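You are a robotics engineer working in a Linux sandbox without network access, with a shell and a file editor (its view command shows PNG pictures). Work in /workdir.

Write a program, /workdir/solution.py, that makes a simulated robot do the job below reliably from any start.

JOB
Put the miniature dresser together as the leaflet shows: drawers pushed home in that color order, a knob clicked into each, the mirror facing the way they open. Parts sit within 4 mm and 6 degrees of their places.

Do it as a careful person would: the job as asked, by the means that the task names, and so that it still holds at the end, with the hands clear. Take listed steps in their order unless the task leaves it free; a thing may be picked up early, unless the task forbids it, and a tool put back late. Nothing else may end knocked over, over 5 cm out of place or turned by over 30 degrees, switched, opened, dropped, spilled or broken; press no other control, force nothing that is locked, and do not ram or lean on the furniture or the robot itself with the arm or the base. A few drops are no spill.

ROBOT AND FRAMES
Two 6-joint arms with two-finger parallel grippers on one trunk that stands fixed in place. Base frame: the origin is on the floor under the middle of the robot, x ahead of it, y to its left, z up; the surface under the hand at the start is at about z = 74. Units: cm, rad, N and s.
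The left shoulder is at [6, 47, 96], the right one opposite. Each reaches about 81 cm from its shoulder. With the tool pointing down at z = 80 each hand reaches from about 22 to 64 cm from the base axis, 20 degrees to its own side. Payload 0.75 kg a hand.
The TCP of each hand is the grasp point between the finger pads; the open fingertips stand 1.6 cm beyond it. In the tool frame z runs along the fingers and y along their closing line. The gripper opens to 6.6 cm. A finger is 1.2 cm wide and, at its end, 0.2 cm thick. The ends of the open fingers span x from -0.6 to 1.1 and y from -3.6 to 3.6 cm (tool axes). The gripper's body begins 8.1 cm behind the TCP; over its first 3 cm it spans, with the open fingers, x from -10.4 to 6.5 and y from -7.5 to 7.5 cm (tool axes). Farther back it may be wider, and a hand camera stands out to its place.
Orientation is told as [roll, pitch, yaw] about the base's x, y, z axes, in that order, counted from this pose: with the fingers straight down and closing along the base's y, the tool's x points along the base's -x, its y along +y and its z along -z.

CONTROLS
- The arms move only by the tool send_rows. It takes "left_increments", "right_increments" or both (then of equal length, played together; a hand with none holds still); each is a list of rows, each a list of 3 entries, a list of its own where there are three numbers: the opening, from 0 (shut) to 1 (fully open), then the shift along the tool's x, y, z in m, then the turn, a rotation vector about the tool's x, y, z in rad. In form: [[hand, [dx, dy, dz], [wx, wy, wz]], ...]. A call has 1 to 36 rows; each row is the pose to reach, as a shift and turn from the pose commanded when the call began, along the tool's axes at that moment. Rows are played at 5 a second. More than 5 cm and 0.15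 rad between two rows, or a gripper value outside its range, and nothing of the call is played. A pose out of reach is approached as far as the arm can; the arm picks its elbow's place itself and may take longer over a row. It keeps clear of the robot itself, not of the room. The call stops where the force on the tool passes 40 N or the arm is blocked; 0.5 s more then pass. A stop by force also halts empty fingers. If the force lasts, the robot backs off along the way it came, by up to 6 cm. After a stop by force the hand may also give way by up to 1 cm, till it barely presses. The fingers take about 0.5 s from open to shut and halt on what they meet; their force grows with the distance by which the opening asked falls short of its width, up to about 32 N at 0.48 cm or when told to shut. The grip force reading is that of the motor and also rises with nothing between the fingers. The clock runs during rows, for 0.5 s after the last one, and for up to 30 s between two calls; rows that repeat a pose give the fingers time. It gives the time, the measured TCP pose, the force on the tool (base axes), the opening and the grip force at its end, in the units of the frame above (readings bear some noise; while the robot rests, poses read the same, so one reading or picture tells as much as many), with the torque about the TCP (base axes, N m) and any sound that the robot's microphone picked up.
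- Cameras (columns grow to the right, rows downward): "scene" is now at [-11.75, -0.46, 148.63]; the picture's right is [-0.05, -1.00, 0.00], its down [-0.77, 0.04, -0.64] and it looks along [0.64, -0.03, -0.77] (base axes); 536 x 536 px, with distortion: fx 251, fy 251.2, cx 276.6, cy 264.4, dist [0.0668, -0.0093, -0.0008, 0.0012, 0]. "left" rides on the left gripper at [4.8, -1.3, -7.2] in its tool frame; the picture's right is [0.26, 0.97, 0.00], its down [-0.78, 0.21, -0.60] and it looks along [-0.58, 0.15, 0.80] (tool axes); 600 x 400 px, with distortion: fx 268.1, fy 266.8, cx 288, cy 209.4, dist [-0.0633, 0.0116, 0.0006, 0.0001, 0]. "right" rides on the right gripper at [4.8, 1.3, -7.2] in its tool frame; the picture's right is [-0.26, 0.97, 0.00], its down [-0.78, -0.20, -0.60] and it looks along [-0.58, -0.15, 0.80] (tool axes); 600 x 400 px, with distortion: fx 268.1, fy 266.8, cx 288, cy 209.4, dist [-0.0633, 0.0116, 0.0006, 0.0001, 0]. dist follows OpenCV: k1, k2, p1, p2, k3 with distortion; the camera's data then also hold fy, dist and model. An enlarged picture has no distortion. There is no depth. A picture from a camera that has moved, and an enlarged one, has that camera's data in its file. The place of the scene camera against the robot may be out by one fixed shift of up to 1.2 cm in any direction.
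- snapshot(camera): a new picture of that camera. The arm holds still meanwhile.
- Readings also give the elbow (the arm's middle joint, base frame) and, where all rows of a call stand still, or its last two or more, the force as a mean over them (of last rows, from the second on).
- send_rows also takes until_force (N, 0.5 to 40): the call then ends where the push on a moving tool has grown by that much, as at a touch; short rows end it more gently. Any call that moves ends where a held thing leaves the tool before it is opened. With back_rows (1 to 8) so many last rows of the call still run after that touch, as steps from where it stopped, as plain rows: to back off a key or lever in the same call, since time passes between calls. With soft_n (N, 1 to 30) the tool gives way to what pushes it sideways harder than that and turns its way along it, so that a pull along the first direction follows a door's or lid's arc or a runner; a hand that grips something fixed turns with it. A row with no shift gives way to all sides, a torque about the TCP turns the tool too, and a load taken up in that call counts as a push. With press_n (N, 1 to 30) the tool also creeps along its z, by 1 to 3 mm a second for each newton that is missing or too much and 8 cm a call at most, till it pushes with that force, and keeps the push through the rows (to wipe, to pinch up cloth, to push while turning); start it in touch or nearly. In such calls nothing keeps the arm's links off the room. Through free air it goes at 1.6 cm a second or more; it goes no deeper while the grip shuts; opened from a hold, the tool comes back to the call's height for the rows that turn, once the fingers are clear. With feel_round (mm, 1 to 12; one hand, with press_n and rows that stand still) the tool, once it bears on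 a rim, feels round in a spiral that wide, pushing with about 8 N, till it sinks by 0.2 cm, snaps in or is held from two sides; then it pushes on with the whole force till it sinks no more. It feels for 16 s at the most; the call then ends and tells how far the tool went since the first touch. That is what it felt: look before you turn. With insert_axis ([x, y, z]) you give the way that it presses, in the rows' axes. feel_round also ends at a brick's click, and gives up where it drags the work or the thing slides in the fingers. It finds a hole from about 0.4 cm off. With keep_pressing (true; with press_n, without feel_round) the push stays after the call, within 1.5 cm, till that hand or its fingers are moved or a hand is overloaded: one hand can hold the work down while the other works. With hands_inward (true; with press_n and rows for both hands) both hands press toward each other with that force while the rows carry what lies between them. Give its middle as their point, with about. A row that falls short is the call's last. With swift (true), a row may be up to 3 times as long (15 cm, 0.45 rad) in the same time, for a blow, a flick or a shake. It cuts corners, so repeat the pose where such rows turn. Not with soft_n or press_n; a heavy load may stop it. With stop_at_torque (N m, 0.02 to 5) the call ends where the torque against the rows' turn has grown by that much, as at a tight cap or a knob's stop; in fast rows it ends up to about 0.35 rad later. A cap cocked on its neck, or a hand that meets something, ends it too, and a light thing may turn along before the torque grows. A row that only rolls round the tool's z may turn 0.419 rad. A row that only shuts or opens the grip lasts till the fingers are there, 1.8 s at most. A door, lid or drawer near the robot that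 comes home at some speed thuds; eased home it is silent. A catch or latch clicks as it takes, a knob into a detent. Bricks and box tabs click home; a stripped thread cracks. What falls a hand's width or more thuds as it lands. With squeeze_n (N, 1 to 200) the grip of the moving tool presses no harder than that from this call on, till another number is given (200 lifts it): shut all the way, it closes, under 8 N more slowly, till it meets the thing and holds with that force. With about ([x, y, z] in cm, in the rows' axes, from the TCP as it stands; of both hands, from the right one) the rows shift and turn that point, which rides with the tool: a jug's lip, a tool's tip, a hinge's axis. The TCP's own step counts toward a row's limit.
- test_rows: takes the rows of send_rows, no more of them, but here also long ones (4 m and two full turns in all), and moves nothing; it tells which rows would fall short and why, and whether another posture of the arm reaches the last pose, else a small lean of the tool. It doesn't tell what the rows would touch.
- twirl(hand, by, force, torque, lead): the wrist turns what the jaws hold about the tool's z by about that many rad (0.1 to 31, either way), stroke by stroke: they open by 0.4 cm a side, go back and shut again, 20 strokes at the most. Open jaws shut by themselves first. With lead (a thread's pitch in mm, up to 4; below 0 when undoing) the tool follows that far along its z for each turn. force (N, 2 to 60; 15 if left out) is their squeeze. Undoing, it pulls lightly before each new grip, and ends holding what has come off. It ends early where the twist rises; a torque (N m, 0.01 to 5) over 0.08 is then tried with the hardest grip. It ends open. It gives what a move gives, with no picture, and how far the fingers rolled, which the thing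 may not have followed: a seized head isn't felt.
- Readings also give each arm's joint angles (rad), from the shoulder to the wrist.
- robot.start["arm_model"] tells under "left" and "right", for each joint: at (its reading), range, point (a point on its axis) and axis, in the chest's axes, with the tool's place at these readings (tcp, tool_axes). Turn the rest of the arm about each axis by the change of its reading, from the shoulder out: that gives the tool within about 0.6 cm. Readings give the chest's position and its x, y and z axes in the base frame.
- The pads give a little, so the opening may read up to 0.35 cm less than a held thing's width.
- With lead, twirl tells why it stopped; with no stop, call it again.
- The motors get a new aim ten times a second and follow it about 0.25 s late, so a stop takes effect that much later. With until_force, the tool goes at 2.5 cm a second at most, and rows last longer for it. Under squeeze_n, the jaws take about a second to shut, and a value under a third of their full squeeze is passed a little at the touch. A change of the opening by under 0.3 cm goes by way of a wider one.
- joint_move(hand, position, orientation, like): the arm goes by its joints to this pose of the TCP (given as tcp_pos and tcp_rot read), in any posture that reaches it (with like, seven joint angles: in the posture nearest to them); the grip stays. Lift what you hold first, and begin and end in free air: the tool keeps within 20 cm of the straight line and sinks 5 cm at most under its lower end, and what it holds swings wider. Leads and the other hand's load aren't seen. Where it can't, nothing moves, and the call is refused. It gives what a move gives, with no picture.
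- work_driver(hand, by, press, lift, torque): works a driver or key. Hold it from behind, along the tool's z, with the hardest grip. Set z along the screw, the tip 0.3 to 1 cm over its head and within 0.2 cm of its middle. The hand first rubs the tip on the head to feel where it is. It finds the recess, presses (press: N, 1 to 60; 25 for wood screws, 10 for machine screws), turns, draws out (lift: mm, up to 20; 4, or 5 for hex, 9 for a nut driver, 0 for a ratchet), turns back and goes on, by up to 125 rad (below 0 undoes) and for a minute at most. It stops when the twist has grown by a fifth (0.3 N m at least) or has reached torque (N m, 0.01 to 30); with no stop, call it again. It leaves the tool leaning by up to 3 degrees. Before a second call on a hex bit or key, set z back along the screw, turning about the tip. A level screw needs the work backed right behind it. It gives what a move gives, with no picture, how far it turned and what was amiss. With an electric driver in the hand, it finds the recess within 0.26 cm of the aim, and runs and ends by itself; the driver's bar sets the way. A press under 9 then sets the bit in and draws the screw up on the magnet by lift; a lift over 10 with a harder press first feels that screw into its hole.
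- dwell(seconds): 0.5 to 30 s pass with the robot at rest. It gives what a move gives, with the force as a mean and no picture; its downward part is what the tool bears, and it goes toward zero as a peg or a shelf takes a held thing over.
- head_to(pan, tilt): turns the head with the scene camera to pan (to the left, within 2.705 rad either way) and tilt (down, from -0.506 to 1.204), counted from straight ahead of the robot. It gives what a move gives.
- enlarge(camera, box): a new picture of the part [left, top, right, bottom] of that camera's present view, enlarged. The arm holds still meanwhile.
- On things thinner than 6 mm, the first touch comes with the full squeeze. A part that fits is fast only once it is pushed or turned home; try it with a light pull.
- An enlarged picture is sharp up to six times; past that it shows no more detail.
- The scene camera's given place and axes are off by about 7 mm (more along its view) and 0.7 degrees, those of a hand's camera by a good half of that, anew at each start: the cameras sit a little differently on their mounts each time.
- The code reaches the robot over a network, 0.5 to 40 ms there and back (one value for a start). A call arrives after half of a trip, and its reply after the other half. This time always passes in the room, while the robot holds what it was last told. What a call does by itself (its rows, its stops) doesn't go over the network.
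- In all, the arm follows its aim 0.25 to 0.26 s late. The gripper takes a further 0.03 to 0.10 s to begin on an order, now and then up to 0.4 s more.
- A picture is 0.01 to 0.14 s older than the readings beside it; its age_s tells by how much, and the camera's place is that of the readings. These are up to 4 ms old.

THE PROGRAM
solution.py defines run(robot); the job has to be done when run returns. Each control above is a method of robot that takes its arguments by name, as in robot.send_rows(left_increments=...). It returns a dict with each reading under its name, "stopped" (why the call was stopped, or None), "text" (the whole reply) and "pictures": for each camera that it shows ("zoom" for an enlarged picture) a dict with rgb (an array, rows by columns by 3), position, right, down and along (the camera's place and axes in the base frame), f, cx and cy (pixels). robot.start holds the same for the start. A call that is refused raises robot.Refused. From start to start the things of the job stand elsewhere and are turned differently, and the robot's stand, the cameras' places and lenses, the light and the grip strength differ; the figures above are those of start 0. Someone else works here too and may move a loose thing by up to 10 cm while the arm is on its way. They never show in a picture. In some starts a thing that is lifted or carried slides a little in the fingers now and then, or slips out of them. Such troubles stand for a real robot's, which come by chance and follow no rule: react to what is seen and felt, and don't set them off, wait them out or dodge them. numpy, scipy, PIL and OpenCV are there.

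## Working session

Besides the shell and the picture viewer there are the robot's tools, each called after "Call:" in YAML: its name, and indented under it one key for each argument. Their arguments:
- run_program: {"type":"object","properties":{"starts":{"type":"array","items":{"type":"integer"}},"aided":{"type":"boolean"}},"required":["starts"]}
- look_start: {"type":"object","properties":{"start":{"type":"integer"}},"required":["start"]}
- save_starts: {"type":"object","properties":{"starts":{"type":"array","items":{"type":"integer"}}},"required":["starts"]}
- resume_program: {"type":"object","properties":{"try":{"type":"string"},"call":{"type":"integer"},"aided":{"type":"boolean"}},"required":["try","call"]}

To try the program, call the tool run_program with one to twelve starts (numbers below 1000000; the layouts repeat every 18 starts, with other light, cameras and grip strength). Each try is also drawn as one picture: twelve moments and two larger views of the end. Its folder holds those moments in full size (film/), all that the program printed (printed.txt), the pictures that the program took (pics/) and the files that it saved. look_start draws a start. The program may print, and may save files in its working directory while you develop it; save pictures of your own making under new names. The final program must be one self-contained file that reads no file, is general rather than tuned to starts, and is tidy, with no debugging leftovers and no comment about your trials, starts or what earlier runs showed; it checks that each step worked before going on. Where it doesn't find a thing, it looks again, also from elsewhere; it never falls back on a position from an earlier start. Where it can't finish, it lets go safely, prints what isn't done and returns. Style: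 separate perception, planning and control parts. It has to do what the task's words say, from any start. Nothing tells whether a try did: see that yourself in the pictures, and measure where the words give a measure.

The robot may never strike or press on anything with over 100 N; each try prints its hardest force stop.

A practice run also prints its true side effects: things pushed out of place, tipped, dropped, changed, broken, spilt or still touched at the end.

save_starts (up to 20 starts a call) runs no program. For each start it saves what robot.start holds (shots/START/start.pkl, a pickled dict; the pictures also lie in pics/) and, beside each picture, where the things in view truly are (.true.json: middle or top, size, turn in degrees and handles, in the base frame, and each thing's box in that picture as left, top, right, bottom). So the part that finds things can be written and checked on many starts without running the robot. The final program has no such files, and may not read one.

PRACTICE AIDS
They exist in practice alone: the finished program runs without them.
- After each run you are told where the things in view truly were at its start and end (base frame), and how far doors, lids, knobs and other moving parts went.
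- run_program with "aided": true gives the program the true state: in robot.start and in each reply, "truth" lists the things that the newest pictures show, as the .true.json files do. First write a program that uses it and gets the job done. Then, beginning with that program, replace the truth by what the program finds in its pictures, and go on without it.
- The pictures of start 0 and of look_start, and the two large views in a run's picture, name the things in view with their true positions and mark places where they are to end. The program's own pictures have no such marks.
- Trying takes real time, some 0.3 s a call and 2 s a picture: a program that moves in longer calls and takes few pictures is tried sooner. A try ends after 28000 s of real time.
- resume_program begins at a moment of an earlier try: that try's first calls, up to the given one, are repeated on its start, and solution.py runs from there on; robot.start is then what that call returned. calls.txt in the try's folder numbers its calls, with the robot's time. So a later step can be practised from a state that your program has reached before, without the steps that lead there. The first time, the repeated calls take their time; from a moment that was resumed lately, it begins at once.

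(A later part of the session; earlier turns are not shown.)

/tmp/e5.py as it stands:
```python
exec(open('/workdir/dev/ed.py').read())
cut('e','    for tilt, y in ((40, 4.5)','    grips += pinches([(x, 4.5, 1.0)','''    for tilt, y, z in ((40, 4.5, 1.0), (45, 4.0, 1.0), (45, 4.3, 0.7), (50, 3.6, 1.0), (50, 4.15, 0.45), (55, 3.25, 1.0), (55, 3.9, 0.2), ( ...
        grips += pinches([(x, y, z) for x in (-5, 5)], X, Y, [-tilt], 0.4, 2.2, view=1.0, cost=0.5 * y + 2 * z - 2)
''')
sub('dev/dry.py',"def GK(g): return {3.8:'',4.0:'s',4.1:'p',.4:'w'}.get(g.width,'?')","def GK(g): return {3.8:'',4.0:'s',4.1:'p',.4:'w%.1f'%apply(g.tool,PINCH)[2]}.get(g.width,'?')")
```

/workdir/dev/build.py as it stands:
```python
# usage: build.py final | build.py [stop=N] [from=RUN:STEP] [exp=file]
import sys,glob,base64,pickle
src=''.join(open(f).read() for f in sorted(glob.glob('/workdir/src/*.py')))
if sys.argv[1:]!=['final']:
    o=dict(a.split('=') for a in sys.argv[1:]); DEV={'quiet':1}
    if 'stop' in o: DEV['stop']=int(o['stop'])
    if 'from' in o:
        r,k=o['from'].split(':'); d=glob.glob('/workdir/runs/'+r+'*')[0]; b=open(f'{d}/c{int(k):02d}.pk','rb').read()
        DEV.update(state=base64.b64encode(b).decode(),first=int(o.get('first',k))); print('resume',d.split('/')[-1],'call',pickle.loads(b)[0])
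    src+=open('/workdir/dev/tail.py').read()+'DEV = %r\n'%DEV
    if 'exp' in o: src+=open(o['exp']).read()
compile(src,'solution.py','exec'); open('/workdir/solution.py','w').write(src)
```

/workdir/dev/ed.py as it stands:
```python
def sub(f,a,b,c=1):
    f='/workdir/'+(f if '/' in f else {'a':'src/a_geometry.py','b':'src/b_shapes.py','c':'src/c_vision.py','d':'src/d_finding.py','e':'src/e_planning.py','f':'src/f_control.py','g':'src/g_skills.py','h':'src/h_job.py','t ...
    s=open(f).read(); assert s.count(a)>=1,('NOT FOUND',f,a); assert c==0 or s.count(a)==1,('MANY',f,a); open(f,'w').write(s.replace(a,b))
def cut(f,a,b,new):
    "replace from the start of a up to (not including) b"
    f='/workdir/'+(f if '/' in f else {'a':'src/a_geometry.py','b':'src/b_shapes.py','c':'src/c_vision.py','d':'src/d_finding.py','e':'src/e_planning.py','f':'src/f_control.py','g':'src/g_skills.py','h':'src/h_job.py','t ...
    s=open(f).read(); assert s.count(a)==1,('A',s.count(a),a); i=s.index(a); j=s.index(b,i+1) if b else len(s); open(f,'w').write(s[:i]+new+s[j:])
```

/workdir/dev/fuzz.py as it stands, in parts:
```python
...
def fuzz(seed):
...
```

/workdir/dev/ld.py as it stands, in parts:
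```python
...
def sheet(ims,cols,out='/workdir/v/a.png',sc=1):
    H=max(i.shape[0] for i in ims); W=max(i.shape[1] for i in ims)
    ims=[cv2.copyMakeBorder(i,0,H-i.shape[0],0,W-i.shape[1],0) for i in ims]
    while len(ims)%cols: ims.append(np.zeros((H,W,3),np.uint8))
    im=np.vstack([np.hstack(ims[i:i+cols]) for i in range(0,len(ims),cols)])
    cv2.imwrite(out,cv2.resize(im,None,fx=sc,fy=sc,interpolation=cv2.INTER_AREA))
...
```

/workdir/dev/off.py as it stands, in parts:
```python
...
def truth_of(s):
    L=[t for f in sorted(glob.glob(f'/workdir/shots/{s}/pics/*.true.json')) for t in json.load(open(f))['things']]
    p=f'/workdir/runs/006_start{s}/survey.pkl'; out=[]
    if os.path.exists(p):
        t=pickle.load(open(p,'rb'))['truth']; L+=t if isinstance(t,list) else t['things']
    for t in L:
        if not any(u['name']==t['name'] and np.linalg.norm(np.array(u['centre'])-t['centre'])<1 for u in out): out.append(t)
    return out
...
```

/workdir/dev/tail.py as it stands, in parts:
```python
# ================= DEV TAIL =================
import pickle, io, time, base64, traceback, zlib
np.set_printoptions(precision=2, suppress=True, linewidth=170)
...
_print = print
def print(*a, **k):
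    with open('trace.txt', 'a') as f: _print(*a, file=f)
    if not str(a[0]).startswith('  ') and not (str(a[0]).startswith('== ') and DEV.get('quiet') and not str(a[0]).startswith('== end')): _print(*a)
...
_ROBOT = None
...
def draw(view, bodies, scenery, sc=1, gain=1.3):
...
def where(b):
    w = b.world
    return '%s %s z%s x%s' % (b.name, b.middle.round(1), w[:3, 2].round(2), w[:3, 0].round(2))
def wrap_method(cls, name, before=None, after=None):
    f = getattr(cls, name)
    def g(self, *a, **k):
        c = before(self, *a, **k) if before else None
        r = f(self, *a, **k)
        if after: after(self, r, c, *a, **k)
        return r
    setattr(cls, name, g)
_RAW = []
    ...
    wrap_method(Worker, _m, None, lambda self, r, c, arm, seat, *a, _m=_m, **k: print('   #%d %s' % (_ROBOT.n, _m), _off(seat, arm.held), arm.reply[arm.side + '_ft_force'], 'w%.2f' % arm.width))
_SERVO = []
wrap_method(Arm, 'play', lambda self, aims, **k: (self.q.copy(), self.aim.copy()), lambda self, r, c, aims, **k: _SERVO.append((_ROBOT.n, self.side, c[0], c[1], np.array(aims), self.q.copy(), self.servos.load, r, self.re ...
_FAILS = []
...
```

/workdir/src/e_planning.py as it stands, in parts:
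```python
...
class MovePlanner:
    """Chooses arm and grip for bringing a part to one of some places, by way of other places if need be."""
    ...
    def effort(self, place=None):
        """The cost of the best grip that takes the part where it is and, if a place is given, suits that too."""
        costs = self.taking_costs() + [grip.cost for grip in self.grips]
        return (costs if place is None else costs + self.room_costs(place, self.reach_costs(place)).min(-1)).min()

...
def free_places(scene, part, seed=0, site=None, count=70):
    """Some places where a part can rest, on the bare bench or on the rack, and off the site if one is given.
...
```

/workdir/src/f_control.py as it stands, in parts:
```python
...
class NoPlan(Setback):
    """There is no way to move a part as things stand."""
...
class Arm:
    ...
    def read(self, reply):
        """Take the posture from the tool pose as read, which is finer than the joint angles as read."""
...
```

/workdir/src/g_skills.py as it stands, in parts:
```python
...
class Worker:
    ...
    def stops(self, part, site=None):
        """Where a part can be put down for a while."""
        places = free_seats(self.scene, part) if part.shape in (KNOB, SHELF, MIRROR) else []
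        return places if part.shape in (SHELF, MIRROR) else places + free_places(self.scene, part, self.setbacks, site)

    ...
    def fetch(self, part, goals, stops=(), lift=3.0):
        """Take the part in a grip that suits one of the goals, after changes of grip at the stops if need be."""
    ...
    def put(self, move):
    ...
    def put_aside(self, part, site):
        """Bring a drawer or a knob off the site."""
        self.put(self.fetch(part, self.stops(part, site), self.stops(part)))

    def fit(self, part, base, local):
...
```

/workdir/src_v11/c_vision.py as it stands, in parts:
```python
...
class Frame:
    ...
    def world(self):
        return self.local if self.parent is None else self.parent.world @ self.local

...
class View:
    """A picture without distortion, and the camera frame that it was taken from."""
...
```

```bash
cd /workdir; cat > /tmp/e4.py <<'E'
exec(open('/workdir/dev/ed.py').read())
sub('g','''        """Bring a drawer or a knob off the site."""
        self.put(self.fetch(part, self.stops(part, site), self.stops(part)))
''','''        """Bring a drawer or a knob off the site. If few grips can take it, more places have to be tried."""
        if part.parent is None and np.isinf(MovePlanner(self.scene, self.arms, part).effort()):
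            raise NoPlan(f"no way to take the {part.name}")
        try:
            move = self.fetch(part, self.stops(part, site), self.stops(part))
        except NoPlan:
            move = self.fetch(part, free_places(self.scene, part, self.setbacks, site, 250))
        self.put(move)
''')
E
python /tmp/e4.py
cat > dev/t82.py <<'E'
exec(open('/workdir/dev/fuzz.py').read().split("if __name__=='__main__':\n    for n in range")[0])
for n in map(int,sys.argv[1:]):
    job=fuzz(n); S=job.scene
    _print('rack',S.rack.world[:3,3],[where(d) for d in S.drawers+[S.top] if d.parent is None])
    _print([round(float(MovePlanner(S,job.worker.arms,d).effort()),1) for d in S.drawers+[S.top] if d.parent is None])
E
export OMP_NUM_THREADS=1 OPENBLAS_NUM_THREADS=1; (python dev/t82.py 18 21 > /tmp/f1.txt 2>&1 &) ; timeout 550 python dev/t82.py 1 16 5; sleep 10; cat /tmp/f1.txt
```

```text
1 BAD site (21.0, 11.0) teL blL caL shR shR shR grR caL 21s ['fit the top: no way to move the top'] 
rack [ 42.88 -18.7   74.  ] ['cream [45.6 26.  78.5] z[-0.91 -0.42  0.  ] x[-0.42  0.91  0.  ]', 'green [ 26.5 -19.5  78.5] z[-1. -0.  0.] x[0. 1. 0.]', 'teal [30.5 28.5 78.5] z[ 1. -0.  0.] x[-0. -1.  0.]', 'blue [26.5 52.5 78.5] z[ 1. -0.  0.] x[-0. -1.  0.]', 'top [ 49.9 -35.6  75.2] z[0. 0. 1.] x[ 0.06 -1.    0.  ]']
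[0.3, 0.2, 0.3, 1.0, inf]
16 BAD site (26.0, -8.0) knR caR shR shR shR caR toR crL grL* grL 24s ['fit the teal drawer: no way to move the teal'] 
rack [ 47.88 -23.7   74.  ] ['teal [57.7 -6.2 78.5] z[-0.99 -0.13  0.  ] x[-0.13  0.99  0.  ]', 'blue [41.9  7.3 78.5] z[0.94 0.35 0.  ] x[ 0.35 -0.94  0.  ]']
[inf, 0.3]
5 OK  site (21.0, 7.0) knL knR caL* caL shR shR shR knL(18s) caL toR crL grL teLw0.2 <moved> teLw0.2 blLw0.5 knR knR knL knL miR 85s  
rack [42.88 -8.7  74.  ] []
[]
```

```bash
cd /workdir; cat /tmp/f1.txt | cut -c1-200; cat >> /tmp/e5.py <<'E'
exec(open('/workdir/dev/ed.py').read())
sub('t','''_SERVO = []
''','''def _confirm_after(self, r, c, part):
    print('   #%d confirm %.2f -> %.2f %s' % (_ROBOT.n, sys._getframe(2).f_locals['score'], r, where(part)))
    cv2.imwrite('k%04d.jpg' % _ROBOT.n, draw(View(_RAW[-1], self.view.camera), [part], self.scenery + [part]))
wrap_method(Search, 'confirm', None, _confirm_after)
wrap_method(Scene, 'remember', None, lambda self, r, c, part: print('   #%d found %s' % (_ROBOT.n, where(part))))
_SERVO = []
''')
sub('t','import pickle, io,','import sys, pickle, io,')
E
python /tmp/e5.py; python dev/build.py stop=1; OMP_NUM_THREADS=1 python dev/dry.py 7
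```

```text
The dresser is together.
7 site 21.0 -1.0 crL teL caR shR shR shR caR toR* toR crL grL teL* teRw-0.4 blLw0.5 knR knR knR knR knR* knR miR rows 2853 50sTraceback (most recent call last):
  File "/tmp/e5.py", line 2, in <module>
    cut('e','    for tilt, y in ((40, 4.5)','    grips += pinches([(x, 4.5, 1.0)','''    for tilt, y, z in ((40, 4.5, 1.0), (45, 4.0, 1.0), (45, 4.3, 0.7), (50, 3.6, 1.0), (50, 4.15, 0.45), (55, 3.25, 1.0), (55, 3.9, 0.2), (60, 3.6, 0.1)):
    ~~~^^^^^^^^^^^^^^^^^^^^^^^^^^^^^^^^^^^^^^^^^^^^^^^^^^^^^^^^^^^^^^^^^^^^^^^^^^^^^^^^^^^^^^^^^^^^^^^^^^^^^^^^^^^^^^^^^^^^^^^^^^^^^^^^^^^^^^^^^^^^^^^^^^^^^^^^^^^^^^^^^^^^^^^^^^^^^^^^^^^^^^^^^^^^^^^^^^^^^^^^^^^^^^^^^^^^^^^^^^^^^^^^^^^^^^^^
            grips += pinches([(x, y, z) for x in (-5, 5)], X, Y, [-tilt], 0.4, 2.2, view=1.0, cost=0.5 * y + 2 * z - 2)
            ^^^^^^^^^^^^^^^^^^^^^^^^^^^^^^^^^^^^^^^^^^^^^^^^^^^^^^^^^^^^^^^^^^^^^^^^^^^^^^^^^^^^^^^^^^^^^^^^^^^^^^^^^^^
    ''')
    ^^^^
  File "<string>", line 7, in cut
AssertionError: ('A', 0, '    for tilt, y in ((40, 4.5)')
```

```bash
cd /workdir; cat > /tmp/e5.py <<'E'
exec(open('/workdir/dev/ed.py').read())
sub('t','''_SERVO = []
''','''def _confirm_after(self, r, c, part):
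    print('   #%d confirm %.2f -> %.2f %s' % (_ROBOT.n, sys._getframe(2).f_locals['score'], r, where(part)))
    cv2.imwrite('k%04d.jpg' % _ROBOT.n, draw(View(_RAW[-1], self.view.camera), [part], self.scenery + [part]))
wrap_method(Search, 'confirm', None, _confirm_after)
wrap_method(Scene, 'remember', None, lambda self, r, c, part: print('   #%d found %s' % (_ROBOT.n, where(part))))
_SERVO = []
''')
sub('t','import pickle, io,','import sys, pickle, io,')
E
python /tmp/e5.py; cat /tmp/f1.txt | cut -c1-200; python dev/build.py stop=1; diff -rq src src_v11
```

```text
18 OK  site (21.0, 2.0) caL* caL shR shR shR knL(22s) knL(8s) knL(8s) knL knL(9s) knL(8s) knL(8s) knL knL knL(8s) knL(8s) knL <moved> caL toR crL grL teL* teLw-0.4 blL* blLw0.5 knR knR knR knL* knL mi
Files src/d_finding.py and src_v11/d_finding.py differ
Files src/e_planning.py and src_v11/e_planning.py differ
Files src/f_control.py and src_v11/f_control.py differ
Files src/g_skills.py and src_v11/g_skills.py differ
Files src/h_job.py and src_v11/h_job.py differ
```

Call:
run_program:
  starts: [33,5,7,13,0,2,4,9]
  aided: true

```text
start 33: the program ran to its end; ended at 76 s after 39 calls; force stops 0; side effects: none; picture: runs/028_start33/film.png
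truly, at the start (base frame, cm): miniature dresser middle [52.6, 3.3, 85.7], turned 93.0 degrees; shelf board middle [45.0, -13.7, 78.6], turned -90.0 degrees; shelf board middle [51.0, -13.7, 78.6], turned -90.0 degrees; shelf board middle [57.0, -13.7, 78.6], turned -90.0 degrees; dresser top middle [52.9, -28.2, 75.2], turned -4.0 degrees; oval mirror middle [39.0, -13.7, 78.3], turned -90.0 degrees; blue drawer middle [36.5, -0.1, 78.4], turned -125.0 degrees; teal drawer middle [58.5, 19.0, 78.4], turned -85.0 degrees; green drawer middle [45.6, 30.0, 78.4], turned 34.0 degrees; cream drawer middle [45.6, 19.2, 78.4], turned 20.0 degrees; copper knob middle [37.5, -25.7, 75.8], turned 90.0 degrees; copper knob middle [40.1, -21.7, 75.4], turned -116.0 degrees; copper knob middle [36.0, -14.4, 75.4], turned 38.0 degrees; copper knob middle [44.4, 3.3, 75.4], turned 2.0 degrees
truly, at the end (base frame, cm): miniature dresser middle [52.6, 3.3, 85.7], turned 93.0 degrees; shelf board middle [45.0, -13.7, 78.6], turned -90.0 degrees; shelf board middle [51.0, -13.7, 78.6], turned -90.0 degrees; shelf board middle [57.0, -13.7, 78.6], turned -90.0 degrees; dresser top middle [52.9, -28.2, 75.2], turned -4.0 degrees; oval mirror middle [39.0, -13.7, 78.3], turned -90.0 degrees; blue drawer middle [36.5, -0.1, 78.4], turned -125.0 degrees; teal drawer middle [58.5, 19.0, 78.4], turned -85.0 degrees; green drawer middle [45.6, 30.0, 78.4], turned 34.0 degrees; cream drawer middle [45.6, 19.2, 78.4], turned 20.0 degrees; copper knob middle [37.5, -25.7, 75.8], turned 90.0 degrees; copper knob middle [40.1, -21.7, 75.4], turned -116.0 degrees; copper knob middle [36.0, -14.4, 75.4], turned 38.0 degrees; copper knob middle [44.4, 3.3, 75.4], turned 2.0 degrees; door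 key middle [41.3, 42.5, 77.5], turned -90.0 degrees; red t-shirt middle [41.6, -52.8, 77.4], its own corners (two of the hem, then the upper outer ends) [[32.8, -49.4, 74.2], [42.8, -62.1, 74.1], [45.2, -54.5, 74.1], [37.6, -44.3, 74.1]], the middle of its top edge [48.5, -48.3, 75.0], 21% lying open
== end #39 t=76 real=152

start 5: the program ran to its end; ended at 108 s after 53 calls; force stops 0; side effects: none; picture: runs/028_start5/film.png
truly, at the start (base frame, cm): miniature dresser middle [50.0, 1.8, 85.7], turned -89.0 degrees; shelf board middle [40.0, -13.7, 78.6], turned -90.0 degrees; shelf board middle [46.0, -13.7, 78.6], turned -90.0 degrees; shelf board middle [52.0, -13.7, 78.6], turned -90.0 degrees; dresser top middle [48.5, -29.8, 75.2], turned -5.0 degrees; oval mirror middle [34.0, -13.7, 78.3], turned -90.0 degrees; blue drawer middle [39.3, 2.6, 78.4], turned 109.0 degrees; teal drawer middle [51.9, 31.5, 78.4], turned -84.0 degrees; green drawer middle [33.2, 20.6, 78.4], turned -89.0 degrees; cream drawer middle [52.1, 13.4, 78.4], turned -12.0 degrees; copper knob middle [27.3, -30.2, 75.4], turned 20.0 degrees; copper knob middle [33.8, -22.1, 74.8], turned -178.0 degrees; copper knob middle [26.7, 6.7, 75.4], turned -89.0 degrees; leaflet middle [64.2, 20.3, 99.5], turned -90.0 degrees; door key middle [36.3, 42.5, 77.5], turned -90.0 degrees
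truly, at the end (base frame, cm): miniature dresser middle [50.0, 1.8, 85.7], turned -89.0 degrees; shelf board middle [40.0, -13.7, 78.6], turned -90.0 degrees; shelf board middle [46.0, -13.7, 78.6], turned -90.0 degrees; shelf board middle [52.0, -13.7, 78.6], turned -90.0 degrees; dresser top middle [48.5, -29.8, 75.2], turned -5.0 degrees; oval mirror middle [34.0, -13.7, 78.3], turned -90.0 degrees; blue drawer middle [39.3, 2.6, 78.4], turned 109.0 degrees; teal drawer middle [51.9, 31.5, 78.4], turned -84.0 degrees; green drawer middle [33.2, 20.6, 78.4], turned -89.0 degrees; cream drawer middle [52.1, 13.4, 78.4], turned -12.0 degrees; copper knob middle [27.3, -30.2, 75.4], turned 20.0 degrees; copper knob middle [33.8, -22.1, 74.8], turned -178.0 degrees; copper knob middle [26.7, 6.7, 75.4], turned -89.0 degrees; door key middle [36.3, 42.5, 77.5], turned -90.0 degrees; red t-shirt middle [36.6, -52.8, 77.4], its own corners (two of the hem, then the upper outer ends) [[27.8, -49.4, 74.2], [37.8, -62.1, 74.1], [40.2, -54.5, 74.1], [32.6, -44.3, 74.1]], the middle of its top edge [43.5, -48.3, 75.0], 21% lying open; thumb nut middle [33.0, 49.0, 74.8], turned 90.0 degrees
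== end #53 t=105 real=198

start 7: the program ran to its end; ended at 68 s after 36 calls; force stops 0; side effects: none; picture: runs/028_start7/film.png
truly, at the start (base frame, cm): miniature dresser middle [49.8, -2.2, 85.7], turned -90.0 degrees; shelf board middle [40.0, -18.7, 78.6], turned -90.0 degrees; shelf board middle [46.0, -18.7, 78.6], turned -90.0 degrees; shelf board middle [52.0, -18.7, 78.6], turned -90.0 degrees; dresser top middle [49.5, -33.4, 75.2], turned 0.0 degrees; oval mirror middle [34.0, -18.7, 78.3], turned -90.0 degrees; blue drawer middle [37.8, 18.6, 78.4], turned 163.0 degrees; teal drawer middle [50.9, 12.5, 78.4], turned -56.0 degrees; green drawer middle [48.6, 30.3, 78.4], turned -5.0 degrees; cream drawer middle [33.2, -0.2, 78.4], turned -93.0 degrees; copper knob middle [35.7, -26.2, 75.4], turned -131.0 degrees; copper knob middle [39.1, -27.9, 75.4], turned -81.0 degrees; copper knob middle [28.3, -24.7, 75.4], turned 17.0 degrees; copper knob middle [43.1, -11.3, 75.4], turned -54.0 degrees; leaflet middle [64.2, 15.3, 99.5], turned -90.0 degrees; door key middle [36.3, 37.5, 77.5], turned -90.0 degrees
truly, at the end (base frame, cm): miniature dresser middle [49.8, -2.2, 85.7], turned -90.0 degrees; shelf board middle [40.0, -18.7, 78.6], turned -90.0 degrees; shelf board middle [46.0, -18.7, 78.6], turned -90.0 degrees; shelf board middle [52.0, -18.7, 78.6], turned -90.0 degrees; dresser top middle [49.5, -33.4, 75.2], turned 0.0 degrees; oval mirror middle [34.0, -18.7, 78.3], turned -90.0 degrees; blue drawer middle [37.8, 18.6, 78.4], turned 163.0 degrees; teal drawer middle [50.9, 12.5, 78.4], turned -56.0 degrees; green drawer middle [48.6, 30.3, 78.4], turned -5.0 degrees; cream drawer middle [33.2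, -0.2, 78.4], turned -93.0 degrees; copper knob middle [35.7, -26.2, 75.4], turned -131.0 degrees; copper knob middle [39.1, -27.9, 75.4], turned -81.0 degrees; copper knob middle [28.3, -24.7, 75.4], turned 17.0 degrees; copper knob middle [43.1, -11.3, 75.4], turned -54.0 degrees; door key middle [36.3, 37.5, 77.5], turned -90.0 degrees; thumb nut middle [33.0, 44.0, 74.8], turned 90.0 degrees
== end #36 t=64 real=134

start 13: the program ran to its end; ended at 112 s after 54 calls; force stops 0; side effects: none; picture: runs/028_start13/film.png
truly, at the start (base frame, cm): miniature dresser middle [53.9, 7.2, 85.7], turned -87.0 degrees; shelf board middle [45.0, -8.7, 78.6], turned -90.0 degrees; shelf board middle [51.0, -8.7, 78.6], turned -90.0 degrees; shelf board middle [57.0, -8.7, 78.6], turned -90.0 degrees; dresser top middle [54.6, -23.4, 75.2], turned 0.0 degrees; oval mirror middle [39.0, -8.7, 78.3], turned -90.0 degrees; blue drawer middle [47.6, 21.5, 78.4], turned -156.0 degrees; teal drawer middle [47.3, 39.3, 78.4], turned -52.0 degrees; green drawer middle [32.8, 13.5, 78.4], turned -101.0 degrees; cream drawer middle [35.7, 29.6, 78.4], turned 55.0 degrees; copper knob middle [33.1, -26.9, 75.4], turned 135.0 degrees; copper knob middle [43.9, 6.3, 75.4], turned -4.0 degrees; copper knob middle [45.9, -26.3, 74.8], turned 91.0 degrees; leaflet middle [69.1, 25.3, 99.5], turned -90.0 degrees; door key middle [41.2, 47.5, 77.5], turned -90.0 degrees
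truly, at the end (base frame, cm): miniature dresser middle [53.9, 7.2, 85.7], turned -87.0 degrees; shelf board middle [45.0, -8.7, 78.6], turned -90.0 degrees; shelf board middle [51.0, -8.7, 78.6], turned -90.0 degrees; shelf board middle [57.0, -8.7, 78.6], turned -90.0 degrees; dresser top middle [54.6, -23.4, 75.2], turned 0.0 degrees; oval mirror middle [39.0, -8.7, 78.3], turned -90.0 degrees; blue drawer middle [47.6, 21.5, 78.4], turned -156.0 degrees; teal drawer middle [47.3, 39.3, 78.4], turned -52.0 degrees; green drawer middle [32.8, 13.5, 78.4], turned -101.0 degrees; cream drawer middle [35.7, 29.6, 78.4], turned 55.0 degrees; copper knob middle [33.1, -26.9, 75.4], turned 135.0 degrees; copper knob middle [43.9, 6.3, 75.4], turned -4.0 degrees; copper knob middle [45.9, -26.3, 74.8], turned 91.0 degrees; door key middle [41.2, 47.5, 77.5], turned -90.0 degrees; red t-shirt middle [41.6, -47.8, 77.4], its own corners (two of the hem, then the upper outer ends) [[32.8, -44.4, 74.2], [42.8, -57.1, 74.1], [45.2, -49.5, 74.1], [37.6, -39.3, 74.1]], the middle of its top edge [48.5, -43.2, 75.0], 21% lying open; thumb nut middle [38.0, 54.0, 74.8], turned 90.0 degrees
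== end #54 t=110 real=206

start 0: the program ran to its end; ended at 82 s after 40 calls; force stops 0; side effects: none; picture: runs/028_start0/film.png
truly, at the start (base frame, cm): miniature dresser middle [37.4, 2.5, 85.7], turned -9.0 degrees; shelf board middle [40.0, -18.7, 78.6], turned -90.0 degrees; shelf board middle [46.0, -18.7, 78.6], turned -90.0 degrees; shelf board middle [52.0, -18.7, 78.6], turned -90.0 degrees; dresser top middle [48.5, -33.8, 75.2], turned -2.0 degrees; oval mirror middle [34.0, -18.7, 78.3], turned -90.0 degrees; blue drawer middle [33.8, 16.3, 78.4], turned 115.0 degrees; teal drawer middle [53.1, 27.4, 78.4], turned 60.0 degrees; green drawer middle [40.1, 28.6, 78.4], turned 42.0 degrees; cream drawer middle [45.0, 14.9, 78.4], turned -36.0 degrees; copper knob middle [37.0, -27.2, 75.4], turned 13.0 degrees; copper knob middle [32.5, -35.7, 75.8], turned 90.0 degrees; copper knob middle [27.4, -33.9, 75.4], turned -15.0 degrees; leaflet middle [64.2, 15.3, 99.5], turned -90.0 degrees; door key middle [36.2, 37.5, 77.5], turned -90.0 degrees
truly, at the end (base frame, cm): miniature dresser middle [37.4, 2.5, 85.7], turned -9.0 degrees; shelf board middle [40.0, -18.7, 78.6], turned -90.0 degrees; shelf board middle [46.0, -18.7, 78.6], turned -90.0 degrees; shelf board middle [52.0, -18.7, 78.6], turned -90.0 degrees; dresser top middle [48.5, -33.8, 75.2], turned -2.0 degrees; oval mirror middle [34.0, -18.7, 78.3], turned -90.0 degrees; blue drawer middle [33.8, 16.3, 78.4], turned 115.0 degrees; teal drawer middle [53.1, 27.4, 78.4], turned 60.0 degrees; green drawer middle [40.1, 28.6, 78.4], turned 42.0 degrees; cream drawer middle [45.0, 14.9, 78.4], turned -36.0 degrees; copper knob middle [37.0, -27.2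, 75.4], turned 13.0 degrees; copper knob middle [32.5, -35.7, 75.8], turned 90.0 degrees; copper knob middle [27.4, -33.9, 75.4], turned -15.0 degrees; copper knob middle [54.6, -24.8, 75.4], turned -66.0 degrees; door key middle [36.2, 37.5, 77.5], turned -90.0 degrees; thumb nut middle [33.0, 44.0, 74.8], turned 90.0 degrees
== end #40 t=81 real=160

start 2: the program ran to its end; ended at 92 s after 44 calls; force stops 0; side effects: none; picture: runs/028_start2/film.png
truly, at the start (base frame, cm): miniature dresser middle [49.8, -12.2, 85.7], turned -90.0 degrees; shelf board middle [40.0, -28.7, 78.6], turned -90.0 degrees; shelf board middle [46.0, -28.7, 78.6], turned -90.0 degrees; shelf board middle [52.0, -28.7, 78.6], turned -90.0 degrees; dresser top middle [49.5, -43.4, 75.2], turned 0.0 degrees; oval mirror middle [34.0, -28.7, 78.3], turned -90.0 degrees; blue drawer middle [35.7, 15.0, 78.4], turned -90.0 degrees; teal drawer middle [50.6, 15.7, 78.4], turned 76.0 degrees; green drawer middle [30.2, -2.3, 78.4], turned 117.0 degrees; cream drawer middle [45.8, 2.2, 78.4], turned -31.0 degrees; copper knob middle [29.5, -25.7, 75.4], turned -25.0 degrees; copper knob middle [37.5, -16.1, 75.4], turned 32.0 degrees; copper knob middle [27.5, -31.6, 75.4], turned -159.0 degrees; leaflet middle [64.2, 5.3, 99.5], turned -90.0 degrees; door key middle [36.3, 27.5, 77.5], turned -90.0 degrees; thumb nut middle [33.0, 34.0, 74.8], turned 90.0 degrees
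truly, at the end (base frame, cm): miniature dresser middle [49.8, -12.2, 85.7], turned -90.0 degrees; shelf board middle [40.0, -28.7, 78.6], turned -90.0 degrees; shelf board middle [46.0, -28.7, 78.6], turned -90.0 degrees; shelf board middle [52.0, -28.7, 78.6], turned -90.0 degrees; dresser top middle [49.5, -43.4, 75.2], turned 0.0 degrees; oval mirror middle [34.0, -28.7, 78.3], turned -90.0 degrees; blue drawer middle [35.7, 15.0, 78.4], turned -90.0 degrees; teal drawer middle [50.6, 15.7, 78.4], turned 76.0 degrees; green drawer middle [30.2, -2.3, 78.4], turned 117.0 degrees; cream drawer middle [45.8, 2.2, 78.4], turned -31.0 degrees; copper knob middle [29.5, -25.7, 75.4], turned -25.0 degrees; copper knob middle [37.5, -16.1, 75.4], turned 32.0 degrees; copper knob middle [27.5, -31.6, 75.4], turned -159.0 degrees; thumb nut middle [33.0, 39.5, 74.8], turned 90.0 degrees; door key middle [36.3, 27.5, 77.5], turned -90.0 degrees; thumb nut middle [33.0, 34.0, 74.8], turned 90.0 degrees
== end #44 t=92 real=177

start 4: the program ran to its end; ended at 96 s after 43 calls; force stops 0; side effects: none; picture: runs/028_start4/film.png
truly, at the start (base frame, cm): miniature dresser middle [44.7, 0.5, 85.7], turned 92.0 degrees; shelf board middle [40.0, -13.7, 78.6], turned -90.0 degrees; shelf board middle [46.0, -13.7, 78.6], turned -90.0 degrees; shelf board middle [52.0, -13.7, 78.6], turned -90.0 degrees; dresser top middle [49.5, -28.4, 75.2], turned 0.0 degrees; oval mirror middle [34.0, -13.7, 78.3], turned -90.0 degrees; blue drawer middle [35.9, 16.8, 78.4], turned -178.0 degrees; teal drawer middle [46.0, 25.6, 78.4], turned 81.0 degrees; green drawer middle [34.9, 33.2, 78.4], turned -125.0 degrees; cream drawer middle [51.6, 11.9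, 78.4], turned -171.0 degrees; copper knob middle [30.3, 9.9, 75.4], turned 65.0 degrees; copper knob middle [28.1, -31.6, 75.4], turned -76.0 degrees; copper knob middle [32.5, -2.6, 75.4], turned 136.0 degrees; leaflet middle [64.1, 20.3, 99.5], turned -90.0 degrees; door key middle [36.2, 42.5, 77.5], turned -90.0 degrees; thumb nut middle [33.0, 49.0, 74.8], turned 90.0 degrees
truly, at the end (base frame, cm): miniature dresser middle [44.7, 0.5, 85.7], turned 92.0 degrees; shelf board middle [40.0, -13.7, 78.6], turned -90.0 degrees; shelf board middle [46.0, -13.7, 78.6], turned -90.0 degrees; shelf board middle [52.0, -13.7, 78.6], turned -90.0 degrees; dresser top middle [49.5, -28.4, 75.2], turned 0.0 degrees; oval mirror middle [34.0, -13.7, 78.3], turned -90.0 degrees; blue drawer middle [35.9, 16.8, 78.4], turned -178.0 degrees; teal drawer middle [46.0, 25.6, 78.4], turned 81.0 degrees; green drawer middle [34.9, 33.2, 78.4], turned -125.0 degrees; cream drawer middle [51.6, 11.9, 78.4], turned -171.0 degrees; copper knob middle [30.3, 9.9, 75.4], turned 65.0 degrees; copper knob middle [28.1, -31.6, 75.4], turned -76.0 degrees; copper knob middle [32.5, -2.6, 75.4], turned 136.0 degrees; door key middle [36.2, 42.5, 77.5], turned -90.0 degrees; red t-shirt middle [36.6, -52.8, 77.4], its own corners (two of the hem, then the upper outer ends) [[27.8, -49.4, 74.2], [37.8, -62.1, 74.1], [40.2, -54.5, 74.1], [32.6, -44.3, 74.1]], the middle of its top edge [43.5, -48.2, 75.0], 21% lying open; thumb nut middle [33.0, 49.0, 74.8], turned 90.0 degrees
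== end #43 t=96 real=163

start 9: the program ran to its end; ended at 80 s after 40 calls; force stops 0; side effects: none; picture: runs/028_start9/film.png
truly, at the start (base frame, cm): miniature dresser middle [44.1, -4.5, 85.7], turned -88.0 degrees; shelf board middle [40.0, -18.7, 78.6], turned -90.0 degrees; shelf board middle [46.0, -18.7, 78.6], turned -90.0 degrees; shelf board middle [52.0, -18.7, 78.6], turned -90.0 degrees; dresser top middle [49.9, -35.1, 75.2], turned 0.0 degrees; oval mirror middle [34.0, -18.7, 78.3], turned -90.0 degrees; blue drawer middle [36.6, 11.7, 78.4], turned -109.0 degrees; teal drawer middle [48.8, 26.1, 78.4], turned -106.0 degrees; green drawer middle [33.8, 25.1, 78.4], turned -90.0 degrees; cream drawer middle [49.2, 12.6, 78.4], turned -92.0 degrees; copper knob middle [29.1, 3.2, 75.4], turned 176.0 degrees; copper knob middle [30.9, -26.2, 75.4], turned 73.0 degrees; copper knob middle [40.1, -27.8, 75.4], turned 81.0 degrees; leaflet middle [64.2, 15.3, 99.5], turned -90.0 degrees; door key middle [36.2, 37.5, 77.5], turned -90.0 degrees; thumb nut middle [33.0, 44.0, 74.8], turned 90.0 degrees
truly, at the end (base frame, cm): miniature dresser middle [44.1, -4.5, 85.7], turned -88.0 degrees; shelf board middle [40.0, -18.7, 78.6], turned -90.0 degrees; shelf board middle [46.0, -18.7, 78.6], turned -90.0 degrees; shelf board middle [52.0, -18.7, 78.6], turned -90.0 degrees; dresser top middle [49.9, -35.1, 75.2], turned 0.0 degrees; oval mirror middle [34.0, -18.7, 78.3], turned -90.0 degrees; blue drawer middle [36.6, 11.7, 78.4], turned -109.0 degrees; teal drawer middle [48.8, 26.1, 78.4], turned -106.0 degrees; green drawer middle [33.8, 25.1, 78.4], turned -90.0 degrees; cream drawer middle [49.2,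 12.6, 78.4], turned -92.0 degrees; copper knob middle [29.1, 3.2, 75.4], turned 176.0 degrees; copper knob middle [30.9, -26.2, 75.4], turned 73.0 degrees; copper knob middle [40.1, -27.8, 75.4], turned 81.0 degrees; copper knob middle [55.4, -21.9, 75.4], turned 135.0 degrees; door key middle [36.2, 37.5, 77.5], turned -90.0 degrees; thumb nut middle [33.0, 44.0, 74.8], turned 90.0 degrees
== end #40 t=80 real=151
```

```bash
cd /workdir; for s in 33 5 7 13 0 2 4 9; do echo "--- $s"; grep -E "confirm|found knob|survey|FAIL|^get" runs/028_start$s/trace.txt | cut -c1-100 | sed 's/ x\[.*//'; done; ls runs/028_start5/*.jpg | wc -l
```

```text
--- 33
   #11 confirm 0.81 -> 0.85 knob [ 35.8 -15.1  75.4] z[0. 0. 1.]
   #11 found knob [ 35.8 -15.1  75.4] z[0. 0. 1.]
   #12 confirm 0.80 -> 0.86 knob [ 39.9 -22.5  75.4] z[-0.  0.  1.]
   #12 found knob [ 39.9 -22.5  75.4] z[-0.  0.  1.]
   #12 found knob [ 37.2 -26.4  75.8] z[-0.  0.  1.]
   #13 confirm 0.67 -> 0.46 knob [ 59.  -25.3  74.8] z[-0.49  0.84  0.22]
   #14 confirm 0.49 -> 0.35 knob [48.1  7.7 75.4] z[ 0. -0. -1.]
   #14 survey missing ['knob'] moved [] 35.9s
   #35 confirm 0.77 -> 0.83 knob [44.2  2.6 75.4] z[0. 0. 1.]
   #35 found knob [44.2  2.6 75.4] z[0. 0. 1.]
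   #39 survey missing [] moved [] 6.1s
--- 5
   #10 found knob [ 27.6 -30.2  75.4] z[-0.  0.  1.]
   #10 found knob [26.9  6.8 75.4] z[-0.  0.  1.]
   #11 confirm 0.59 -> 0.61 knob [ 34.  -21.9  74.8] z[0.05 0.97 0.22]
   #12 confirm 0.49 -> 0.44 knob [54.4 12.1 75.4] z[-0. -0. -1.]
   #13 confirm 0.47 -> 0.50 knob [54.5 11.7 74.8] z[0.01 0.98 0.22]
   #14 confirm 0.48 -> 0.48 knob [55.3 12.3 74.8] z[-0.82 -0.52  0.22]
   #14 survey missing ['knob', 'knob'] moved [] 36.3s
   #36 confirm 0.56 -> 0.43 knob [46.5  3.4 79.1] z[-0.98  0.01  0.22]
   #37 confirm 0.55 -> 0.44 knob [46.3  3.  79.1] z[-0.86  0.45  0.22]
   #43 confirm 0.72 -> 0.84 knob [ 56.1 -11.5  75.4] z[-0.  0.  1.]
   #43 found knob [ 56.1 -11.5  75.4] z[-0.  0.  1.]
   #51 confirm 0.56 -> 0.48 knob [ 33.8 -21.   75.4] z[ 0.  0. -1.]
   #52 confirm 0.61 -> 0.60 knob [ 34.1 -21.9  74.8] z[-0.05  0.97  0.22]
   #53 confirm 0.57 -> 0.60 knob [51.6 12.3 74.8] z[-0.86  0.46  0.22]
   #53 survey missing ['knob'] moved [] 11.9s
--- 7
   #10 found knob [ 41.4 -11.7  75.4] z[-0.  0.  1.]
   #11 confirm 0.82 -> 0.82 knob [ 26.7 -25.2  75.4] z[ 0. -0. -1.]
   #11 found knob [ 26.7 -25.2  75.4] z[ 0. -0. -1.]
   #12 confirm 0.82 -> 0.85 knob [ 37.6 -28.4  75.4] z[-0.  0.  1.]
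   #12 found knob [ 37.6 -28.4  75.4] z[-0.  0.  1.]
   #13 confirm 0.77 -> 0.80 knob [ 34.1 -26.7  75.4] z[ 0. -0.  1.]
   #13 found knob [ 34.1 -26.7  75.4] z[ 0. -0.  1.]
   #13 survey missing [] moved [] 29.0s
   #36 survey missing [] moved [] 7.3s
--- 13
   #10 found knob [ 33.6 -27.3  75.4] z[-0. -0.  1.]
   #10 found knob [44.4  6.  75.4] z[-0.  0.  1.]
   #11 confirm 0.79 -> 0.69 knob [ 46.6 -26.7  74.8] z[0.98 0.04 0.22]
   #11 survey missing ['knob', 'knob'] moved [] 25.4s
   #40 confirm 0.71 -> 0.57 knob [ 46.5 -26.7  74.8] z[0.98 0.04 0.22]
   #41 confirm 0.54 -> 0.88 knob [60.5 -8.7 75.4] z[-0.  0.  1.]
   #41 found knob [60.5 -8.7 75.4] z[-0.  0.  1.]
   #42 confirm 0.71 -> 0.57 knob [ 46.5 -26.7  74.8] z[0.98 0.04 0.22]
   #43 confirm 0.71 -> 0.56 knob [ 46.5 -26.7  74.8] z[0.98 0.03 0.22]
   #44 confirm 0.71 -> 0.56 knob [ 46.5 -26.7  74.8] z[0.98 0.03 0.22]
   #54 confirm 0.79 -> 0.69 knob [ 46.6 -26.7  74.8] z[ 0.98 -0.    0.22]
   #54 survey missing ['knob'] moved [] 8.1s
--- 0
   #11 confirm 0.80 -> 0.85 knob [ 26.9 -35.   75.4] z[-0.  0.  1.]
   #11 found knob [ 26.9 -35.   75.4] z[-0.  0.  1.]
   #12 confirm 0.81 -> 0.81 knob [ 36.6 -28.3  75.4] z[-0.  0.  1.]
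   #12 found knob [ 36.6 -28.3  75.4] z[-0.  0.  1.]
   #12 found knob [ 32.  -36.8  75.8] z[-0.  0.  1.]
   #13 confirm 0.55 -> 0.46 knob [36.8 12.1 74.8] z[0.48 0.85 0.22]
   #14 confirm 0.48 -> 0.57 knob [56.  28.9 74.8] z[ 0.98 -0.03  0.22]
   #14 survey missing ['knob'] moved [] 35.0s
   #36 confirm 0.80 -> 0.83 knob [ 54.1 -25.8  75.4] z[0. 0. 1.]
   #36 found knob [ 54.1 -25.8  75.4] z[0. 0. 1.]
   #40 survey missing [] moved [] 5.7s
--- 2
   #10 found knob [ 27.4 -31.3  75.4] z[-0.  0.  1.]
   #10 found knob [ 29.4 -25.4  75.4] z[-0.  0.  1.]
   #10 found knob [ 37.4 -15.7  75.4] z[-0.  0.  1.]
   #11 confirm 0.45 -> 0.54 knob [52.7 17.9 74.8] z[0.98 0.02 0.22]
   #12 confirm 0.69 -> 0.59 knob [ 44.8 -11.6  79.7] z[-0. -0.  1.]
   #12 survey missing ['knob'] moved [] 28.1s
   #36 confirm 0.53 -> 0.00 knob [44.9 -9.6 79.1] z[0.49 0.85 0.22]
   #40 confirm 0.66 -> 0.81 knob [ 55.  -28.   75.4] z[-0. -0.  1.]
   #40 found knob [ 55.  -28.   75.4] z[-0. -0.  1.]
   #44 survey missing [] moved [] 5.4s
--- 4
   #10 found knob [ 26.  -31.8  75.4] z[ 0. -0.  1.]
   #11 confirm 0.81 -> 0.86 knob [28.5 10.  75.4] z[-0.  0.  1.]
   #11 found knob [28.5 10.  75.4] z[-0.  0.  1.]
   #11 found knob [30.6 -2.6 75.4] z[ 0. -0.  1.]
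   #11 survey missing ['knob'] moved [] 23.1s
   #39 confirm 0.68 -> 0.86 knob [ 53.3 -13.1  75.4] z[-0.  0.  1.]
   #39 found knob [ 53.3 -13.1  75.4] z[-0.  0.  1.]
   #43 survey missing [] moved [] 4.3s
--- 9
   #11 confirm 0.80 -> 0.80 knob [28.5  3.6 75.4] z[-0. -0.  1.]
   #11 found knob [28.5  3.6 75.4] z[-0. -0.  1.]
   #12 confirm 0.80 -> 0.84 knob [ 30.  -25.8  75.4] z[-0. -0.  1.]
   #12 found knob [ 30.  -25.8  75.4] z[-0. -0.  1.]
   #13 confirm 0.78 -> 0.81 knob [ 39.2 -27.4  75.4] z[-0.  0.  1.]
   #13 found knob [ 39.2 -27.4  75.4] z[-0.  0.  1.]
   #13 survey missing ['knob'] moved [] 29.5s
   #36 confirm 0.64 -> 0.86 knob [ 54.6 -21.8  75.4] z[-0. -0.  1.]
   #36 found knob [ 54.6 -21.8  75.4] z[-0. -0.  1.]
   #40 survey missing [] moved [] 4.2s
24
```

```bash
cd /workdir; ls runs/028_start13/pics | head -8; ls runs/028_start13/pics | wc -l; python - <<'E'
import cv2,glob,numpy as np
exec(open('/workdir/dev/ld.py').read())
ims=[]
for r,n in (('13',11),('13',40),('5',11),('5',53),('2',12),('13',41)):
    k=cv2.imread(f'runs/028_start{r}/k{n:04d}.jpg'); p=[f for f in glob.glob(f'runs/028_start{r}/pics/{n:03d}_*.png')]
    h,w=k.shape[:2]; c=lambda i:cv2.resize(i[h//2-70:h//2+70,w//2-70:w//2+70],None,fx=2,fy=2,interpolation=cv2.INTER_CUBIC)
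    print(r,n,p,k.shape)
    ims.append(np.vstack([c(k),c(cv2.imread(p[0])) if p else c(k)]))
sheet(ims,6)
E
```

```text
000_left.json
000_left.png
000_right.json
000_right.png
000_scene.json
000_scene.png
003_scene.json
003_scene.png
64
13 11 ['runs/028_start13/pics/011_zoom.png'] (536, 536, 3)
13 40 [] (396, 600, 3)
5 11 ['runs/028_start5/pics/011_zoom.png'] (536, 536, 3)
5 53 [] (536, 536, 3)
2 12 ['runs/028_start2/pics/012_zoom.png'] (536, 536, 3)
13 41 [] (396, 600, 3)
```

View /workdir/v/a.png

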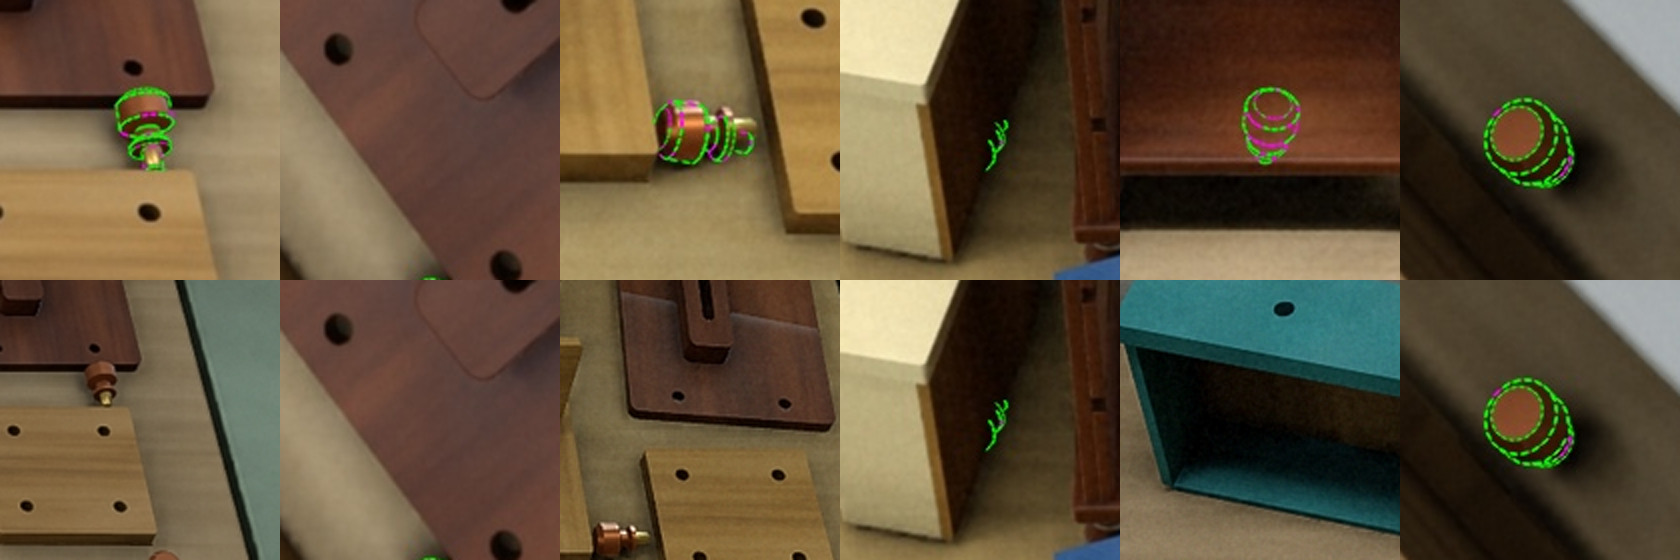

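```bash
cd /workdir; python - <<'E'
exec(open('/workdir/dev/off.py').read())
for s in range(18):
    for t in truth_of(s):
        if 'copper' in t['name'] and t['tilt']>5: print(s,t['centre'],t['tilt'],t['yaw'],t.get('size'))
E
grep -n "stances" src/b_shapes.py | head; grep -n "^class Shape" -A42 src/b_shapes.py
```

```text
5 [33.8, -22.1, 74.8] 90 -178.0 [1.7, 1.7, 2.8]
7 [28.3, -24.7, 75.4] 180 17.0 [1.7, 1.7, 2.8]
12 [45.8, -23.0, 74.9] 90 89.0 [1.7, 1.7, 2.8]
13 [45.9, -26.3, 74.8] 90 91.0 [1.7, 1.7, 2.8]
80:    angle after which it looks the same again when it is turned on the spot. The usual stances come first.
83:    def __init__(self, name, pieces, boxes=None, stances=(), usual=1, paints=None):
90:        self.stances = [(balance(self.hull, np.asarray(up, float)), period) for up, period in stances]
121:                 stances=[(up, 360) for up in (Z, -Y, X, -X, Y)], paints=(MAHOGANY, OAK))
131:    return Shape(name, pieces, boxes, stances=[(up, 360) for up in (-Y, Z, -Z, X, -X, Y)])
140:                 stances=[(Z, 360), ((0, -0.3, -1), 360), (-Z, 360)])
149:                 stances=[(-Y, 360), (Y, 360)], usual=2)
156:                 stances=[(Z, 0), (-Z, 0), ((1, 0, -0.1), 360)], usual=3, paints=(COPPER,))
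170:SHELF = Shape("shelf", [prism(rounded(5.75, DEPTH / 2, 0.23, steps=1), 2, -0.25, 0.25, OAK)], stances=[(Z, 180)])
171:RACK = Shape("rack", [block((-10.47, 10.47), (-6.6, 6.6), (0, RACK_HEIGHT), OAK)], stances=[(Z, 360)])
76:class Shape:
77-    """The pieces that a camera sees, and the boxes (low corner, high corner) that a hand must keep off.
78-
79-    A stance is a way of resting on the bench: the shape's own direction that then points up, and the
80-    angle after which it looks the same again when it is turned on the spot. The usual stances come first.
81-    """
82-
83-    def __init__(self, name, pieces, boxes=None, stances=(), usual=1, paints=None):
84-        self.name, self.pieces, self.usual = name, pieces, usual
85-        self.paints = paints or (pieces[0].material,)
86-        self.points = np.vstack([piece.points for piece in pieces])
87-        self.low, self.high = self.points.min(0), self.points.max(0)
88-        self.centre, self.radius = (self.low + self.high) / 2, norm(self.high - self.low) / 2
89-        self.hull = self.points[ConvexHull(self.points).vertices]
90-        self.stances = [(balance(self.hull, np.asarray(up, float)), period) for up, period in stances]
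91-        self.boxes = np.array([(self.low, self.high)] if boxes is None else boxes, float)
92-        self.edges = [np.concatenate(column) for column in zip(*(piece.edges for piece in pieces))]
93-
94-
95-# The carcass stands on its origin; x runs across it, y toward its back.
96-WALL_IN, WALL_OUT, FRONT, BACK, FLOOR, CROWN = 5.42, 6.3, -4.75, 4.27, 4.28, 22.58
97-GROOVES, GROOVE_WIDTH = (8.8, 13.5, 18.2), 0.62
98-BAYS = (6.27, 10.98, 15.68, 20.38)
99-DOWELS = [(x, y) for x in (-5.86, 5.86) for y in (-2.85, 2.85)]
100-DEPTH, DRAWER_PLAY, LEG_Y, OVERHANG = 8.9, 0.5, 4.16, 0.7
101-BOSS_Y, BOSS_TOP, PLATE = 1.15, 2.4, 0.79
102-PEG, TAB = 0.79, 1.2
103-COLOUR_ORDER = (("cream", CREAM), ("green", GREEN), ("teal", TEAL), ("blue", BLUE))
104-
105-
106-def carcass_shape():
107-    pieces = [prism(rounded(6.68, 5.08, 0.3, steps=1), 2, 3.56, FLOOR, MAHOGANY),
108-              block((-WALL_OUT, WALL_OUT), (BACK, BACK + 0.5), (FLOOR, CROWN), OAK)]
109-    cuts = [FLOOR] + [z + way * GROOVE_WIDTH / 2 for z in GROOVES for way in (-1, 1)] + [CROWN]
110-    leg = [(0, 0.6), (0.37, 0.75), (0.79, 0.5), (2.16, 0.91), (2.88, 0.63), (3.56, 0.89)]
111-    for side in (-1, 1):
112-        pieces.append(block((side * 5.83, side * WALL_OUT), (FRONT, BACK), (FLOOR, CROWN), MAHOGANY))
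113-        pieces += [block((side * WALL_IN, side * 5.83), (FRONT, BACK), cuts[k:k + 2], MAHOGANY) for k in (0, 2, 4, 6)]
114-        for y in (-LEG_Y, LEG_Y):
115-            pieces += lathe(leg, MAHOGANY, (side * 5.6, y), 10)
116-    for spot in DOWELS:
117-        pieces += lathe([(CROWN, 0.31), (CROWN + 0.4, 0.31), (CROWN + 0.77, 0.14)], OAK, spot, 10)
118-    return Shape("carcass", pieces, [((-6.7, -5.1, 0), (6.7, 5.1, FLOOR)), ((-WALL_OUT, BACK, FLOOR), (WALL_OUT, BACK + 0.5, CROWN)),
```

```bash
cd /workdir; grep -n "^def balance" -A12 src/b_shapes.py
```

```text
68:def balance(points, up):
69-    """The direction, near the given one, that points up when these points have come to rest on a level."""
70-    planes, centre = ConvexHull(points).equations, (points.min(0) + points.max(0)) / 2
71-    for _ in range(2):
72-        up = -planes[(planes[:, :3] @ up / (planes[:, :3] @ centre + planes[:, 3])).argmax(), :3]
73-    return up
74-
75-
76-class Shape:
77-    """The pieces that a camera sees, and the boxes (low corner, high corner) that a hand must keep off.
78-
79-    A stance is a way of resting on the bench: the shape's own direction that then points up, and the
80-    angle after which it looks the same again when it is turned on the spot. The usual stances come first.
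```

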